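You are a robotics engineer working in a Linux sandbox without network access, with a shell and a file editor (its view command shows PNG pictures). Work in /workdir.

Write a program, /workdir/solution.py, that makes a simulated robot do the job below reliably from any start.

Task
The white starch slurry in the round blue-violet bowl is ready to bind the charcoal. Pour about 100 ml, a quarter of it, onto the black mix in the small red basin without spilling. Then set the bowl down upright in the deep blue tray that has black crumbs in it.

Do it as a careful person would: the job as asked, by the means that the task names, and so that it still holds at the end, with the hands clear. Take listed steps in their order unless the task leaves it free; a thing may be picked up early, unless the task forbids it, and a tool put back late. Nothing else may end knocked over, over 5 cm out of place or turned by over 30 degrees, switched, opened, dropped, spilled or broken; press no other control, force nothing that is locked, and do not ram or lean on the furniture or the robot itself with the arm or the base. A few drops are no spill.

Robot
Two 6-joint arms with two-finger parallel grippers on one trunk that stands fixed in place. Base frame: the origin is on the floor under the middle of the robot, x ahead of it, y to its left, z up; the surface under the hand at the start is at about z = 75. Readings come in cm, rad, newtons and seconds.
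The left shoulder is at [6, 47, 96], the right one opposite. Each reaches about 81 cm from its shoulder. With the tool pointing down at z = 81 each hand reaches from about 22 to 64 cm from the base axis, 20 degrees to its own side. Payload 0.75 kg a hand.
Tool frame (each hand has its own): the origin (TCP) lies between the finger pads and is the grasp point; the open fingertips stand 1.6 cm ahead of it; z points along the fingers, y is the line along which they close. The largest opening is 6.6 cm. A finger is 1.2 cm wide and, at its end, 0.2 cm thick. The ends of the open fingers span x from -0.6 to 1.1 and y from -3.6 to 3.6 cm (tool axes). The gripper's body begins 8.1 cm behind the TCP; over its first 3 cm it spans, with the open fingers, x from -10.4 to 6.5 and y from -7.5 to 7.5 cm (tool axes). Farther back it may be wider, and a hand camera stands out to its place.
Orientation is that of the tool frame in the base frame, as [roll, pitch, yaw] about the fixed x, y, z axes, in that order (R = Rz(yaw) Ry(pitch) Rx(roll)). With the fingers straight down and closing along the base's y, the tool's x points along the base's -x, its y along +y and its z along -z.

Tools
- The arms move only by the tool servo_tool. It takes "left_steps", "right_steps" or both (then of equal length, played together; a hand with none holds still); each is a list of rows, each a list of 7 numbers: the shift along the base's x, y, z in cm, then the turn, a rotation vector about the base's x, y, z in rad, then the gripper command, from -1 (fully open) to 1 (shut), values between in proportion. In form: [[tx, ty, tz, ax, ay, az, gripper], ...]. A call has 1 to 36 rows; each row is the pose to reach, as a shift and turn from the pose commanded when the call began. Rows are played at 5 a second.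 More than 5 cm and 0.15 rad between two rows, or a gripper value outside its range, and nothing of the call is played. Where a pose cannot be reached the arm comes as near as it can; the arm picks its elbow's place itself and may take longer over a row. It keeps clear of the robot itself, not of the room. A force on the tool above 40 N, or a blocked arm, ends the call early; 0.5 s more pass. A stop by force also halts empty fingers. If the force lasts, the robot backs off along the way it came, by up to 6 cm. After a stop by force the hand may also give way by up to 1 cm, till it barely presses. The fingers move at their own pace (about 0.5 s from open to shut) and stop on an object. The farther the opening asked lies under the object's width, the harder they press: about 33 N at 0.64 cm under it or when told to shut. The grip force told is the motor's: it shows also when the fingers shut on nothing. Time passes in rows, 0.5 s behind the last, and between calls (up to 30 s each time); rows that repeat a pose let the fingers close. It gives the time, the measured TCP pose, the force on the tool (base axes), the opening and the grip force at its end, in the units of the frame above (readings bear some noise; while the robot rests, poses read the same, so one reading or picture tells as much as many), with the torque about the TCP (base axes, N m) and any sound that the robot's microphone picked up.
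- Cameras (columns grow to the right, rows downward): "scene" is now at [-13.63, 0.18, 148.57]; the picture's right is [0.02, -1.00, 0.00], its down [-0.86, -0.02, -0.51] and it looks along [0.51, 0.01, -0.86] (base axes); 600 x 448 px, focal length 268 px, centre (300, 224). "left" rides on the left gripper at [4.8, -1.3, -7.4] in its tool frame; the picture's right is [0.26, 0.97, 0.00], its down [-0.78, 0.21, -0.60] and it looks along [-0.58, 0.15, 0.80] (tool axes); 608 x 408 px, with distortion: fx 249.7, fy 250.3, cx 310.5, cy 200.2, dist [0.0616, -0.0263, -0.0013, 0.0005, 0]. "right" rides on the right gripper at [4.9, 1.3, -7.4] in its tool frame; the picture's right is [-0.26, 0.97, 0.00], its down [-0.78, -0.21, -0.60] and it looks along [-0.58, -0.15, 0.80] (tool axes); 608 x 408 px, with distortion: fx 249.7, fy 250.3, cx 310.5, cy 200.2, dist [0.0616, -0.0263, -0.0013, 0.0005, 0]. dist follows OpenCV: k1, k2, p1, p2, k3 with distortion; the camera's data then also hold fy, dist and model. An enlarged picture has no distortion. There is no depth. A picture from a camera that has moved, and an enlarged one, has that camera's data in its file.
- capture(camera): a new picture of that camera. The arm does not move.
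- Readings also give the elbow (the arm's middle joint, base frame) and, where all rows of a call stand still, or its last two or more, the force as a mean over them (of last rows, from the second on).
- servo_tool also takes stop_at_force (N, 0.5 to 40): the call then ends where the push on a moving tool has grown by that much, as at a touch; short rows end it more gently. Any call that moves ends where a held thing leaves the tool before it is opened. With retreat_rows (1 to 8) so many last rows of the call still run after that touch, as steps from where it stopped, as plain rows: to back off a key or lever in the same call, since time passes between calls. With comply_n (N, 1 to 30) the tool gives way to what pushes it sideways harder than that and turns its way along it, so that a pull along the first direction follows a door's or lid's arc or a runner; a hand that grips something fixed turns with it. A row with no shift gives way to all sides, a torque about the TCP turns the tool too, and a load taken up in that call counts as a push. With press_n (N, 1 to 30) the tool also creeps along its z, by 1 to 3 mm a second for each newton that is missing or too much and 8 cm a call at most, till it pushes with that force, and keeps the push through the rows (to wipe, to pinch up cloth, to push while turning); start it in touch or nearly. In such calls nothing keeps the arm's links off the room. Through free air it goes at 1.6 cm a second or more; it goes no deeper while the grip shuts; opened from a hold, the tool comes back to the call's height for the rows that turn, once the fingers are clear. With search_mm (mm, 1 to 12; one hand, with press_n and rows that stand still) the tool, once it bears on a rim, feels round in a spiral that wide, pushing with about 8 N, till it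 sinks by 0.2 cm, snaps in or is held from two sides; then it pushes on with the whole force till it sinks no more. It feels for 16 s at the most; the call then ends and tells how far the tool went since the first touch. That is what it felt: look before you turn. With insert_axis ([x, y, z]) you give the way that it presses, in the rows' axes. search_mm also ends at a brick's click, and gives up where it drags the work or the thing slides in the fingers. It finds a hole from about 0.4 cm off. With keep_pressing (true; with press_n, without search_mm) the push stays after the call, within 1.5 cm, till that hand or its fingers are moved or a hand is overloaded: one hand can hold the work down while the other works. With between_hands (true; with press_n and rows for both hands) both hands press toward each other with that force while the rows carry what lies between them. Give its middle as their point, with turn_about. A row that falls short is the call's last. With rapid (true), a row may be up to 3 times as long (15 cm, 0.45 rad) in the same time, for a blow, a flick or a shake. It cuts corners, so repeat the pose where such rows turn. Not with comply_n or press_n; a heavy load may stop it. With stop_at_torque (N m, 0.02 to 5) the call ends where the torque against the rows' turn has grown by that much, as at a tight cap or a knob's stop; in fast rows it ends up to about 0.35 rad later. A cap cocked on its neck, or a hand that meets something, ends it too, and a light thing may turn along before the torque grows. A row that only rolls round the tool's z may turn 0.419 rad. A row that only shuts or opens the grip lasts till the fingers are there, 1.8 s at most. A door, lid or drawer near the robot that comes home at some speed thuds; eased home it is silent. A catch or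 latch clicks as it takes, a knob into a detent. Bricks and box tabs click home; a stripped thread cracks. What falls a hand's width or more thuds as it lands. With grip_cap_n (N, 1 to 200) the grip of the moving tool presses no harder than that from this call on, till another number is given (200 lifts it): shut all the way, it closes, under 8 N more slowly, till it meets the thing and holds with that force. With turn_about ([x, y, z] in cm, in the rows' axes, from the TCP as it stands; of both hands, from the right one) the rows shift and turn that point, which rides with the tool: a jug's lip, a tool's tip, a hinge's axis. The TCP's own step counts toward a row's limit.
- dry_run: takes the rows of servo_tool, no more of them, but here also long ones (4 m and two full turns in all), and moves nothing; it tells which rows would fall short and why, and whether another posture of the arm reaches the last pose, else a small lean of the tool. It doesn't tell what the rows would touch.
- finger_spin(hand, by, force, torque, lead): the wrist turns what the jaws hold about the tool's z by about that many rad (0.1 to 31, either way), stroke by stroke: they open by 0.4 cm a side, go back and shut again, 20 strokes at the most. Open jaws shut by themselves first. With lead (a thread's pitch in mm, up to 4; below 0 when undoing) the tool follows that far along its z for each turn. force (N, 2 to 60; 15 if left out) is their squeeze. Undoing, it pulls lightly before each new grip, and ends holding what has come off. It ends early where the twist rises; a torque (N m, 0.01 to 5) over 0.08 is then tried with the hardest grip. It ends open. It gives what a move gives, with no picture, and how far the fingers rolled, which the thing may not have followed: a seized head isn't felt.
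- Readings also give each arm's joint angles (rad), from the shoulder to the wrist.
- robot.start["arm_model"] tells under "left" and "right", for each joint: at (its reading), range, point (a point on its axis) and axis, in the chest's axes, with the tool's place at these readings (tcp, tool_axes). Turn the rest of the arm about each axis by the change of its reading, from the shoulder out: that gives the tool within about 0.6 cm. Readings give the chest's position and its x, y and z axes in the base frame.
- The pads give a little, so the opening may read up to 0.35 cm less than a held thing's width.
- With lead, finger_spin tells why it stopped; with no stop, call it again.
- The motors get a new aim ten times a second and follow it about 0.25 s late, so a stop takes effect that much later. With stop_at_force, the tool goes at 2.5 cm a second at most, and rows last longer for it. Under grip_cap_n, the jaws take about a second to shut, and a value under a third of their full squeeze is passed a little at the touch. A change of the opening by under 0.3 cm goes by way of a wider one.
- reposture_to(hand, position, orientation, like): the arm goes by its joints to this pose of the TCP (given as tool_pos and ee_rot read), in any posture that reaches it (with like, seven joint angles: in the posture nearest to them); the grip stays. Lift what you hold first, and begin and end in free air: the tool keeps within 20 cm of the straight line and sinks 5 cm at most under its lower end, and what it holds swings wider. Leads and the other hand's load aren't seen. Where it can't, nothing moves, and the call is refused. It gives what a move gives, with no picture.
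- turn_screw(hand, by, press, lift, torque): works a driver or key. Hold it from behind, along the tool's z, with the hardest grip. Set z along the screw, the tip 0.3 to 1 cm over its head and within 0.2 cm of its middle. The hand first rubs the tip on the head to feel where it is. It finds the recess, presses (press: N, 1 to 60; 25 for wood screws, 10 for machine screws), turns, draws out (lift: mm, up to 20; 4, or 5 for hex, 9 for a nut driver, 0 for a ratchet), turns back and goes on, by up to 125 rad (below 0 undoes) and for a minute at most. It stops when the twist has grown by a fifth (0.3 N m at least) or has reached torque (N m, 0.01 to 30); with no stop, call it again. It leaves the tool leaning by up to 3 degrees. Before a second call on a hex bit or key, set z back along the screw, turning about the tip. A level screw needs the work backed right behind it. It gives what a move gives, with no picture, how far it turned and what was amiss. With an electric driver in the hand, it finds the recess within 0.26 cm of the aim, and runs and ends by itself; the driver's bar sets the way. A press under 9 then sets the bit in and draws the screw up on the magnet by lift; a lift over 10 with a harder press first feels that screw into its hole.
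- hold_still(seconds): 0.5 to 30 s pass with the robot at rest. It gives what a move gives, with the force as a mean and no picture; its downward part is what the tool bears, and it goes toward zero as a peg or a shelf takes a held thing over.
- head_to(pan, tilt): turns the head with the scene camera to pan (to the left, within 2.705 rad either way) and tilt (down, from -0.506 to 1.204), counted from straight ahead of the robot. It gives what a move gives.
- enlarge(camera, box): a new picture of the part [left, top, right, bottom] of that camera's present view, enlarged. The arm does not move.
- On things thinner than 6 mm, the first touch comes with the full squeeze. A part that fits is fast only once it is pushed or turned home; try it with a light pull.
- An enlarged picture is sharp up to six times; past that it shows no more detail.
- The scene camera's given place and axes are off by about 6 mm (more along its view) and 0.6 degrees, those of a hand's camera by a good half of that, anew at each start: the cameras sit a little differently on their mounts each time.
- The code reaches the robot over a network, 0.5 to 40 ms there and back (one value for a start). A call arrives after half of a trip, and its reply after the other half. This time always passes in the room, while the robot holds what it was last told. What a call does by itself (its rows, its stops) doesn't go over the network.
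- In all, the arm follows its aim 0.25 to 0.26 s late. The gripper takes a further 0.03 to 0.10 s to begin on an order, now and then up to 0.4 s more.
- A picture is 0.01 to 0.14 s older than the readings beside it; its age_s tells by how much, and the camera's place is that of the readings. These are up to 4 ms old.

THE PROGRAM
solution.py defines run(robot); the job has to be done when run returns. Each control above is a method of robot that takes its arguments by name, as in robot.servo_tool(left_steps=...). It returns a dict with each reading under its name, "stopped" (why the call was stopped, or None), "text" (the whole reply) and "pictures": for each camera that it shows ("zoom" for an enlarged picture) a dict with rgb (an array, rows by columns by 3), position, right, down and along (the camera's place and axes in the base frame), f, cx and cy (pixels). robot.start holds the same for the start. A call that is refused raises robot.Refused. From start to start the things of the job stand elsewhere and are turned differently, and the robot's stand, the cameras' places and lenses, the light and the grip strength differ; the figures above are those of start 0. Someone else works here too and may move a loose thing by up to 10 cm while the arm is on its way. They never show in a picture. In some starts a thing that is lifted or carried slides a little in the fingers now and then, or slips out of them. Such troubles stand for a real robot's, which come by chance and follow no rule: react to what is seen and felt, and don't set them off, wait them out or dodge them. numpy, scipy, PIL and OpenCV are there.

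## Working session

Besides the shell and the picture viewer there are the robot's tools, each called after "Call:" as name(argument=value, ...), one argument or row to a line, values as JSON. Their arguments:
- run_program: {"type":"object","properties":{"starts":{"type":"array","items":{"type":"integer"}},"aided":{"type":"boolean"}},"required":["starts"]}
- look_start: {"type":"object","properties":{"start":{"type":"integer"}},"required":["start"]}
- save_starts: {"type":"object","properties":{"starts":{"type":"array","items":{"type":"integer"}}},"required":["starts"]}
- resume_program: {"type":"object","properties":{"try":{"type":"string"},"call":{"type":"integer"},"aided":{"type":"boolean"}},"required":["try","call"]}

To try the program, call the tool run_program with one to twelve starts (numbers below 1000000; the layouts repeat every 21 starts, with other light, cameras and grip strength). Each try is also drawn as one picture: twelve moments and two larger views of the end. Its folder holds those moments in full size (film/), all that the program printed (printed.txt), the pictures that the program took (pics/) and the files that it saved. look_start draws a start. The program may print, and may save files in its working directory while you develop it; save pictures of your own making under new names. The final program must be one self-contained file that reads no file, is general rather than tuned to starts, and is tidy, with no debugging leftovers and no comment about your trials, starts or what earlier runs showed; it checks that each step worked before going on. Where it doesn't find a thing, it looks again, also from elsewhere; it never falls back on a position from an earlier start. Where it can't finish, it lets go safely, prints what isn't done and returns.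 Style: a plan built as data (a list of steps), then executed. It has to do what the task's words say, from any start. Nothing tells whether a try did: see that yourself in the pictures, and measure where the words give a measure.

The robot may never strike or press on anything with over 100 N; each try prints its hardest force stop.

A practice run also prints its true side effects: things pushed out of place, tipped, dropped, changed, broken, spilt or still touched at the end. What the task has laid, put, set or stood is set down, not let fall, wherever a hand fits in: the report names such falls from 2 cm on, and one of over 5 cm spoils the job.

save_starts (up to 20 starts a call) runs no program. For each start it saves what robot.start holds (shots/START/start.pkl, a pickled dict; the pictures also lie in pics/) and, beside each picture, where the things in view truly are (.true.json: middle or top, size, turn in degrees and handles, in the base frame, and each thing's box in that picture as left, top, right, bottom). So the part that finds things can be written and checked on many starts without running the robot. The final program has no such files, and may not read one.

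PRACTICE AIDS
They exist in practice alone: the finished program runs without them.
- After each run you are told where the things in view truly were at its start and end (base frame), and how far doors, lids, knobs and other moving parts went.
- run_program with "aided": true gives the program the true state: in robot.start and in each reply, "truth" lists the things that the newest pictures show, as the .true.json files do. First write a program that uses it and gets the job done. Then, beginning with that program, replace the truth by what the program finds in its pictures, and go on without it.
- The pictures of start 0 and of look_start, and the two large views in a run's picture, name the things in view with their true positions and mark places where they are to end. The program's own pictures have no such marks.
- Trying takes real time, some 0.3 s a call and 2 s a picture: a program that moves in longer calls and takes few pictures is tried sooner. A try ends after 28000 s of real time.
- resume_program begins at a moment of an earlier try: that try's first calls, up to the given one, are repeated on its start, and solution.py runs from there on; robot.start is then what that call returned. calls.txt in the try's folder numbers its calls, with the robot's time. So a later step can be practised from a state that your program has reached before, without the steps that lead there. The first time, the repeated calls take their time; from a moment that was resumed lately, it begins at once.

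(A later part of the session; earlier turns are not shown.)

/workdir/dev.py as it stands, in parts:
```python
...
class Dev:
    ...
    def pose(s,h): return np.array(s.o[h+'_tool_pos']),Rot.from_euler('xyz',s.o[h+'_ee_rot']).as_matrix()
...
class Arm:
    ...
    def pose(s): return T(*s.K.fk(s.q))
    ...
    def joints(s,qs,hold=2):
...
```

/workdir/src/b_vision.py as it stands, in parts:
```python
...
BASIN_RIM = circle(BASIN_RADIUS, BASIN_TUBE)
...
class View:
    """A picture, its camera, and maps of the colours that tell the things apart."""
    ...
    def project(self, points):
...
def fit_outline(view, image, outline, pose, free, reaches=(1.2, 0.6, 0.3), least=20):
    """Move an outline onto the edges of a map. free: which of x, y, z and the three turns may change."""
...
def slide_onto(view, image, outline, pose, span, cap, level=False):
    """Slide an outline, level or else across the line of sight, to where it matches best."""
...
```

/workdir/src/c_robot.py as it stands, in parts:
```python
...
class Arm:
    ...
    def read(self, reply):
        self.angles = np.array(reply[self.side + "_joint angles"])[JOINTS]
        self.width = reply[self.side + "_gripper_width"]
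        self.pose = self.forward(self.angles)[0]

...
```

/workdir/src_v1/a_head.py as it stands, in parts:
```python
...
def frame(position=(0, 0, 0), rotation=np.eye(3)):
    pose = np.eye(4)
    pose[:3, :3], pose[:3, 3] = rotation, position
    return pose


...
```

View /workdir/m.png

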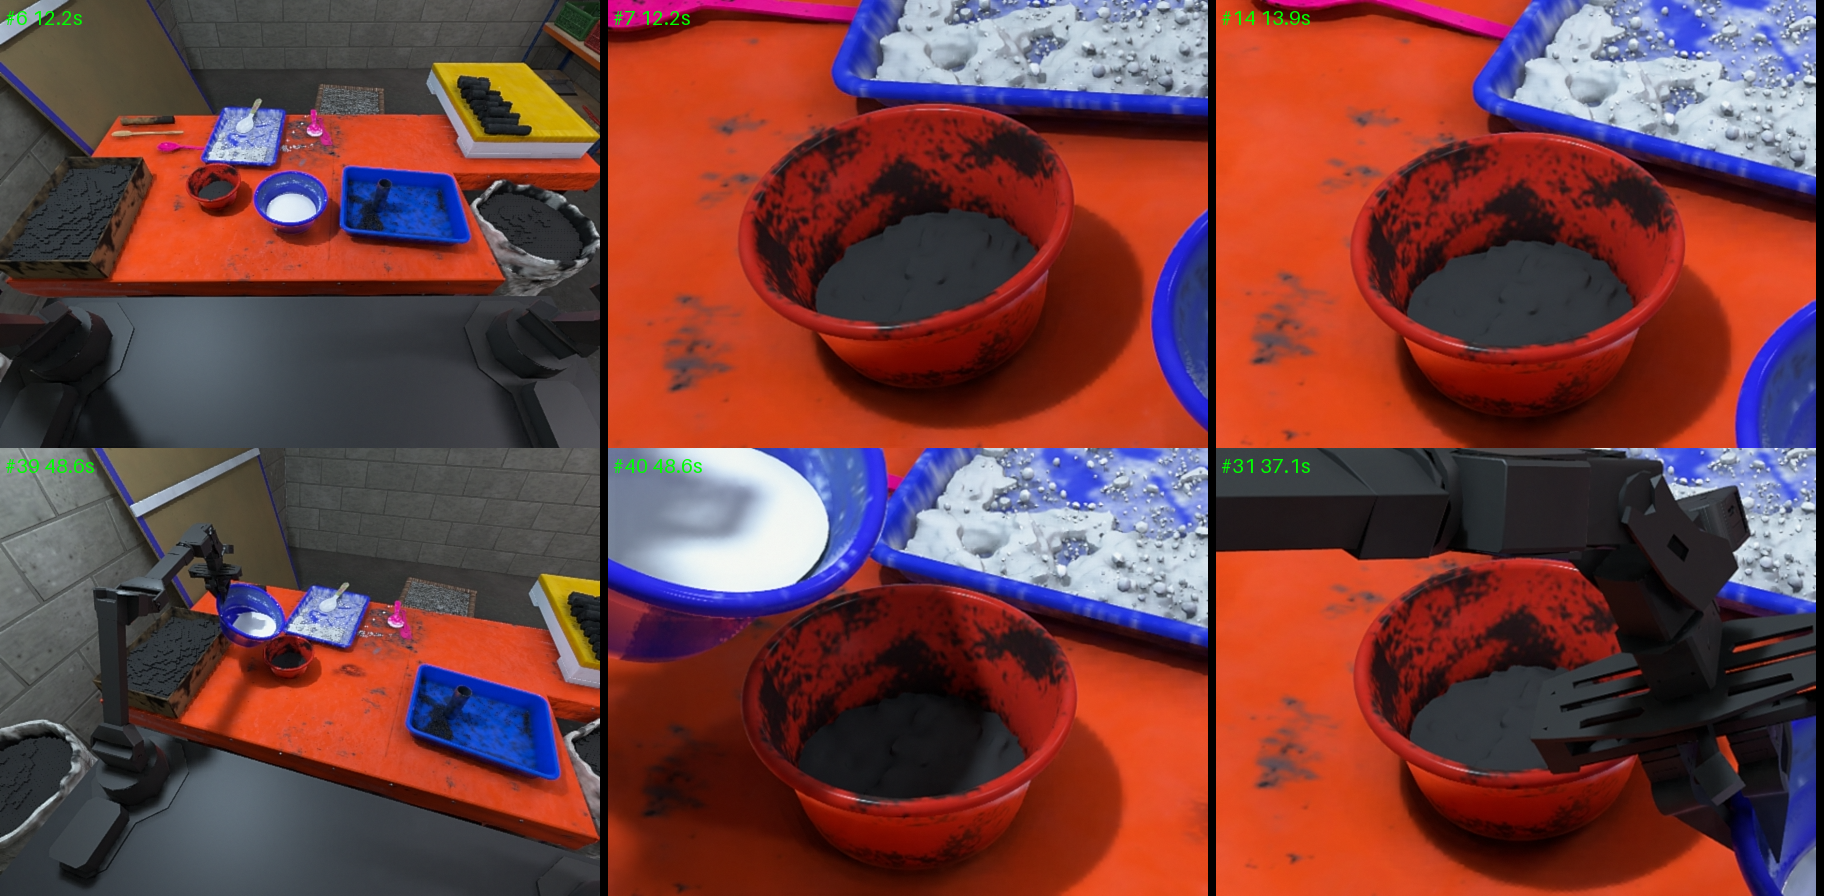

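```bash
cd /workdir && ls runs/*/pics.pkl | tr '\n' ' '; cat > tb.py <<'EOF'
import pickle,sys,glob,re,numpy as np
exec(''.join(open(f'src/{f}.py').read() for f in ('a_head','b_vision')))
def cases():
    for r in sorted(glob.glob('runs/*/pics.pkl')):
        try: L=pickle.load(open(r,'rb'))
        except Exception: continue
        T=None
        for p in L:
            if not isinstance(p,dict) or 'pic' not in p: break
            for t in p.get('truth') or []:
                if t['name']=='red basin': T=t
            if p['cam']=='zoom' and T:
                v=View(p['pic']); c=np.array([*T['centre'][:2],82.8]); uv=v.project(c)
                if np.abs(uv-v.size/2).max()<70 and 8.45*v.focal[0]/np.linalg.norm(c-v.eye)>120: yield r[5:-9],p['n'],p['pic'],c
if __name__=='__main__':
    C=list(cases()); pickle.dump(C,open('basins.pkl','wb')); print(len(C),sorted({c[0] for c in C}))
EOF
python3 tb.py
```

```text
runs/011_start4/pics.pkl runs/012_start0/pics.pkl runs/012_start3/pics.pkl runs/012_start4/pics.pkl runs/012_start8/pics.pkl runs/013_start3/pics.pkl runs/013_start4/pics.pkl runs/013_start8/pics.pkl runs/015_start1/pics.pkl runs/015_start11/pics.pkl runs/015_start2/pics.pkl runs/015_start3/pics.pkl runs/015_start6/pics.pkl runs/015_start8/pics.pkl runs/016_start1/pics.pkl runs/016_start11/pics.pkl runs/016_start2/pics.pkl runs/016_start3/pics.pkl runs/016_start6/pics.pkl runs/016_start8/pics.pkl 67 ['011_start4', '012_start0', '012_start3', '012_start4', '012_start8', '013_start3', '013_start4', '013_start8']
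```

```bash
cd /workdir && ls runs/010_start2 runs/010_start2/pics | head -40; cat > tb2.py <<'EOF'
import pickle,sys,numpy as np
exec(''.join(open(f'src/{f}.py').read() for f in ('a_head','b_vision')))
C=pickle.load(open('basins.pkl','rb')); rng=np.random.default_rng(0)
ims=[]
for run,n,pic,c in C:
    v=View(pic); r,g,b=cv2.split(pic['rgb'].astype(np.float32)); m=60*np.log((r+8)/(g+8))
    out=[]
    for im,cap,least in((v.dim,15,6),(m,15,6)):
        R=[]
        for k in range(4):
            gs=frame(c+np.r_[rng.uniform(-1.5,1.5,2),0])
            gs=slide_onto(v,im,BASIN_RIM,gs,3,cap,True); s=fit_outline(v,im,BASIN_RIM,gs,(0,1),(.5,.3),least); R.append([*(s.pose[:2,3]-c[:2]),s.seen])
        R=np.array(R); out.append('%5.2f %5.2f sp %.2f seen %.2f'%(*np.median(R[:,:2],0),np.ptp(R[:,:2],axis=0).max(),R[:,2].min()))
    print(run,n,' | '.join(out))
    if (run,n) in(('012_start8',7),('012_start8',40),('012_start0',59)): ims.append(np.clip(m*2,0,255).astype(np.uint8))
cv2.imwrite('m.png',np.hstack(ims))
EOF
python3 tb2.py
```

```text
runs/010_start2:
calls.txt
film
film.png
log.pkl
pics
printed.txt
solution.py

runs/010_start2/pics:
000_left.json
000_left.png
000_right.json
000_right.png
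000_scene.json
000_scene.png
005_scene.json
005_scene.png
006_zoom.json
006_zoom.png
007_zoom.json
007_zoom.png
008_zoom.json
008_zoom.png
012_left.json
012_left.png
019_right.json
019_right.png
011_start4 7  0.08 -0.64 sp 0.00 seen 0.80 |  0.06 -0.67 sp 0.01 seen 0.66
011_start4 22  0.08 -0.63 sp 0.00 seen 0.81 |  0.06 -0.65 sp 0.01 seen 0.70
011_start4 28  0.07 -0.62 sp 0.00 seen 0.73 | -2.80 -1.39 sp 3.02 seen 0.12
011_start4 67  0.08 -0.63 sp 0.01 seen 0.78 |  0.07 -0.65 sp 0.01 seen 0.71
012_start0 7 -0.13 -0.15 sp 0.00 seen 0.61 | -0.12 -0.12 sp 0.00 seen 0.72
012_start0 24 -0.12 -0.16 sp 0.00 seen 0.67 | -0.10 -0.14 sp 0.00 seen 0.66
012_start0 33  1.83  0.40 sp 4.08 seen 0.18 | -0.13 -0.16 sp 0.01 seen 0.62
012_start0 37 -0.14 -0.17 sp 0.02 seen 0.56 | -0.14 -0.12 sp 0.00 seen 0.58
012_start0 59 -0.14 -0.10 sp 0.01 seen 0.51 | -0.15 -0.08 sp 0.00 seen 0.45
012_start0 65 -0.12 -0.17 sp 0.00 seen 0.68 | -0.12 -0.14 sp 0.01 seen 0.69
012_start0 85 -0.12 -0.16 sp 0.00 seen 0.66 | -0.11 -0.12 sp 0.00 seen 0.73
012_start0 125 -0.12 -0.16 sp 0.00 seen 0.65 | -0.11 -0.13 sp 0.01 seen 0.72
012_start3 7  0.82  0.49 sp 0.00 seen 0.47 |  0.83  0.48 sp 0.01 seen 0.55
012_start3 24  0.78  0.47 sp 4.29 seen 0.20 | -1.56 -2.17 sp 0.17 seen 0.17
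012_start3 41  0.82  0.48 sp 0.01 seen 0.51 |  0.83  0.47 sp 0.01 seen 0.43
012_start3 58  0.87  0.61 sp 3.83 seen 0.17 | -1.93 -2.14 sp 6.14 seen 0.12
012_start3 60  0.93  0.66 sp 0.09 seen 0.28 | -1.97 -2.14 sp 0.07 seen 0.16
012_start3 68  0.78  0.49 sp 0.02 seen 0.51 |  0.80  0.50 sp 0.00 seen 0.48
012_start3 90  0.81  0.49 sp 0.02 seen 0.53 |  0.83  0.48 sp 0.01 seen 0.55
012_start3 107 -1.05 -0.40 sp 4.18 seen 0.19 | -2.40  0.31 sp 0.31 seen 0.13
012_start3 121  0.81  0.49 sp 0.03 seen 0.51 |  0.83  0.47 sp 0.01 seen 0.53
012_start3 138 -0.70 -0.48 sp 6.53 seen 0.17 | -1.89 -2.22 sp 3.34 seen 0.14
012_start3 140  1.81  0.10 sp 6.16 seen 0.13 | -1.82 -2.16 sp 0.22 seen 0.14
012_start3 154  0.81  0.48 sp 0.03 seen 0.51 |  0.83  0.48 sp 0.01 seen 0.52
012_start3 171  1.85  0.09 sp 5.22 seen 0.12 | -1.83 -2.15 sp 3.05 seen 0.14
012_start3 173 -2.84 -0.51 sp 4.81 seen 0.15 | -1.68 -2.24 sp 0.42 seen 0.13
012_start3 189  0.82  0.48 sp 0.01 seen 0.51 |  0.83  0.48 sp 0.01 seen 0.54
012_start3 206  1.88  0.50 sp 1.31 seen 0.19 |  0.82  0.48 sp 2.72 seen 0.17
012_start4 7  0.09 -0.62 sp 0.01 seen 0.82 |  0.08 -0.63 sp 0.01 seen 0.68
012_start4 24  0.09 -0.61 sp 0.00 seen 0.86 |  0.07 -0.62 sp 0.01 seen 0.71
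012_start4 33  0.10 -0.64 sp 0.01 seen 0.76 |  0.07 -0.67 sp 2.58 seen 0.10
012_start4 37 -2.36  3.71 sp 4.47 seen 0.17 | -1.25 -0.68 sp 3.86 seen 0.15
012_start4 57  0.06 -0.64 sp 0.01 seen 0.49 | -1.50 -0.95 sp 3.12 seen 0.10
012_start4 63  0.08 -0.62 sp 0.00 seen 0.78 |  0.07 -0.64 sp 0.00 seen 0.71
012_start4 82  0.07 -0.63 sp 0.00 seen 0.79 |  0.06 -0.65 sp 0.01 seen 0.69
012_start4 122  0.07 -0.63 sp 0.00 seen 0.81 |  0.06 -0.65 sp 0.00 seen 0.70
012_start8 7 -0.29  0.60 sp 1.37 seen 0.23 | -0.79  0.37 sp 0.00 seen 0.69
012_start8 14 -0.14  0.37 sp 1.35 seen 0.23 | -0.75  0.30 sp 0.00 seen 0.74
012_start8 31  0.25 -0.16 sp 1.08 seen 0.28 | -0.81  0.29 sp 0.01 seen 0.51
012_start8 40  0.50  1.01 sp 0.30 seen 0.17 | -0.77  0.28 sp 0.01 seen 0.64
012_start8 41  0.52  0.89 sp 0.20 seen 0.26 | -0.74  0.27 sp 0.03 seen 0.67
012_start8 50 -0.82  0.30 sp 0.00 seen 0.57 | -0.80  0.31 sp 0.01 seen 0.62
012_start8 69  0.52  0.87 sp 1.38 seen 0.23 | -0.81  0.38 sp 0.00 seen 0.74
012_start8 76 -0.80  0.29 sp 0.00 seen 0.60 | -0.77  0.31 sp 0.01 seen 0.72
012_start8 93  0.32  0.08 sp 1.26 seen 0.21 | -0.79  0.28 sp 0.01 seen 0.58
012_start8 106 -0.17  0.59 sp 1.38 seen 0.24 | -0.81  0.38 sp 0.00 seen 0.71
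012_start8 113 -0.81  0.29 sp 0.00 seen 0.60 | -0.78  0.31 sp 0.00 seen 0.73
012_start8 130  0.49  0.33 sp 1.28 seen 0.30 | -0.75  0.29 sp 0.00 seen 0.62
012_start8 143 -0.16  0.63 sp 1.39 seen 0.22 | -0.81  0.38 sp 0.00 seen 0.71
012_start8 150 -0.77  0.29 sp 0.00 seen 0.62 | -0.74  0.29 sp 0.01 seen 0.72
012_start8 167 -0.80  0.30 sp 0.99 seen 0.28 | -0.77  0.30 sp 0.00 seen 0.57
012_start8 176  0.53  0.85 sp 0.42 seen 0.26 | -0.74  0.26 sp 0.01 seen 0.73
012_start8 177  0.51  0.87 sp 0.30 seen 0.28 | -0.74  0.28 sp 0.02 seen 0.67
012_start8 181  0.22  0.91 sp 1.24 seen 0.20 | -2.29  0.33 sp 3.04 seen 0.12
012_start8 194  1.27  0.34 sp 0.44 seen 0.18 | -0.58  0.41 sp 0.00 seen 0.39
012_start8 196  1.43  0.33 sp 0.36 seen 0.17 | -0.54  0.36 sp 0.01 seen 0.41
012_start8 205  1.49  0.62 sp 0.08 seen 0.17 | -0.63  0.50 sp 0.00 seen 0.43
012_start8 217  1.02  0.81 sp 2.90 seen 0.17 | -0.66  0.47 sp 0.01 seen 0.45
012_start8 229  1.20  0.46 sp 0.14 seen 0.17 | -0.64  0.50 sp 0.01 seen 0.44
012_start8 241  1.13  0.50 sp 0.10 seen 0.17 | -0.68  0.47 sp 0.01 seen 0.46
012_start8 253  1.24  0.55 sp 0.75 seen 0.14 | -0.66  0.48 sp 0.00 seen 0.45
012_start8 265  1.18  0.51 sp 0.64 seen 0.18 | -0.66  0.47 sp 0.00 seen 0.44
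013_start3 7  0.81  0.49 sp 0.00 seen 0.48 |  0.83  0.48 sp 0.00 seen 0.55
013_start3 14  0.59  0.54 sp 0.03 seen 0.47 |  0.62  0.53 sp 0.00 seen 0.52
013_start4 7  0.09 -0.62 sp 0.00 seen 0.83 |  0.08 -0.63 sp 0.01 seen 0.69
013_start8 7  0.37  0.71 sp 1.40 seen 0.23 | -0.79  0.38 sp 0.00 seen 0.70
013_start8 14  0.45  0.42 sp 1.29 seen 0.24 | -0.78  0.31 sp 0.01 seen 0.72
```

View /workdir/m.png

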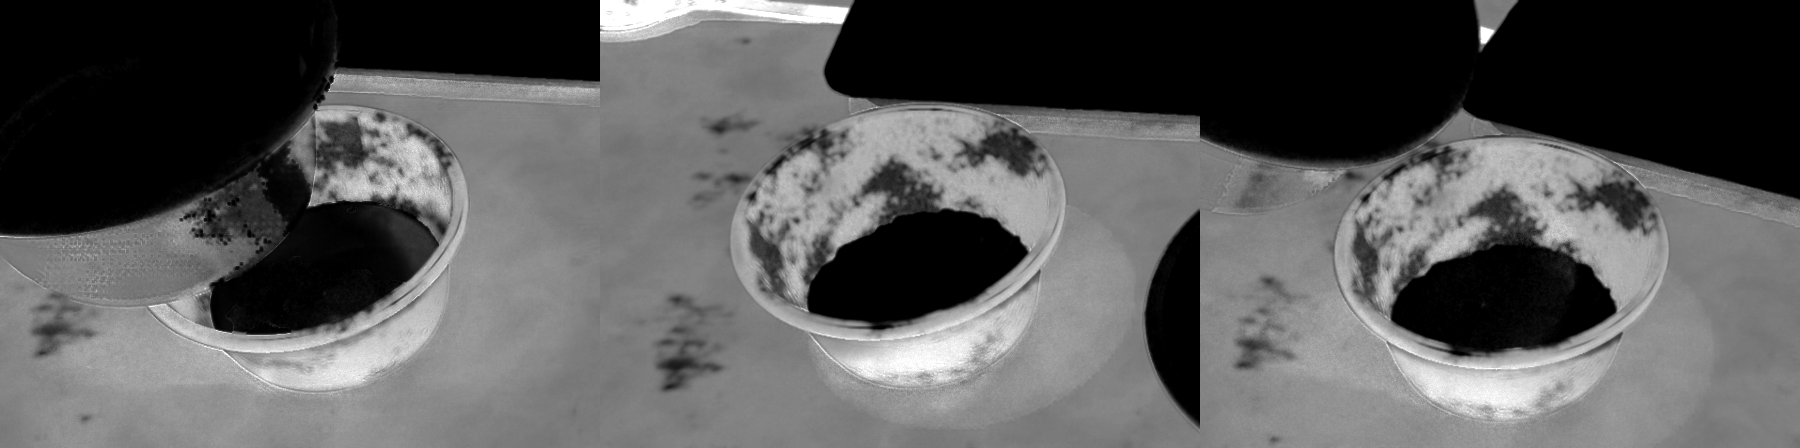

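```bash
cd /workdir && sed -n 40,50p runs/016_start11/calls.txt | cut -c1-400; grep -n "#4[0-9] " runs/016_start11/notes.txt | cut -c1-250; cat runs/016_start11/printed.txt | head; python3 - <<'EOF'
import pickle,numpy as np
D=pickle.load(open('runs/016_start11/joints.pkl','rb'))
for j in D['J']:
    if 42<=j['n']<=52: print(j['n'],j['q'].round(3),j['cmd'].round(3),j['stopped'])
EOF
```

```text
40 54.5 s servo_tool
41 55.2 s servo_tool
42 56.8 s servo_tool
43 56.9 s enlarge
44 60.2 s servo_tool
45 60.3 s enlarge
46 62.4 s servo_tool
47 65.6 s servo_tool
48 67.9 s servo_tool
49 68.0 s capture
50 68.0 s enlarge
54:  54.5 #40 WEAK 20.7 0.43
55:  54.5 #40 side w 0.43 ff 20.7 F [-13.1, 10.8, -7.8] 19 tcp [50.04, 3.07,84.88] [53.2, -4.5, 83.3] 6 rel [-3.16, 7.57, 1.58]
56:  55.2 #41 WEAK 20.9 0.43
57:  55.2 #41 side w 0.43 ff 20.9 F [-14.8, 13.3, -7.3] 21 tcp [49.56, 2.62,84.87] [52.6, -5.0, 83.3] 6 rel [-3.04, 7.62, 1.57]
58:  56.8 #42 STOPPED stopped in row 6 (left hand): the force on the tool passed its limit at 40 N (the readings are from after the stop); the commanded pose is now the measured one
59:  56.8 #42 WEAK 21.3 0.39
60:  56.8 #42 TROUBLE the arm was stopped: stopped in row 6 (left hand): the force on the tool passed its limit at 40 N (the readings are from after the stop); the commanded pose is now the measured one
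61:  56.8 #43 held [51.68,-4.77,85.24] tilt 6.98 seen 0.72 grip [ 8.55,-3.77] [-4.38,-1.41, 0.38] w 0.39 || true [51.7, -3.9, 80.9] tilt 7
62:  60.2 #44 WEAK 21.3 0.39
63:  60.2 #45 held [52.74,-5.49,84.85] tilt 1.38 seen 0.78 grip [ 8.39,-3.83] [-4.99,-2.15, 3.59] w 0.39 || true [53.3, -5.3, 80.3] tilt 1
42 [0.747 0.876 1.002 0.166 0.997 1.009] [0.726 0.663 1.297 0.227 0.791 0.951] stopped in row 6 (left hand): the force on the tool passed its limit at 40 N (the readings are from after the stop); the commanded pose is now the measured one
44 [0.724 0.892 1.073 0.278 0.773 0.888] [0.719 0.934 1.09  0.275 0.772 0.879] None
46 [0.724 0.89  1.073 0.276 0.775 0.888] [0.719 0.934 1.09  0.275 0.772 0.879] None
47 [0.684 0.639 1.326 0.302 0.775 0.831] [0.681 0.628 1.283 0.271 0.865 0.862] None
48 [0.67  0.365 1.445 0.265 0.935 0.88 ] [0.671 0.357 1.414 0.236 1.017 0.911] None
51 [0.74  0.759 0.747 0.134 1.332 1.087] [0.74  0.803 0.671 0.134 1.43  1.104] None
52 [0.681 0.602 1.29  0.304 0.895 0.89 ] [0.676 0.595 1.246 0.284 0.978 0.908] None
```

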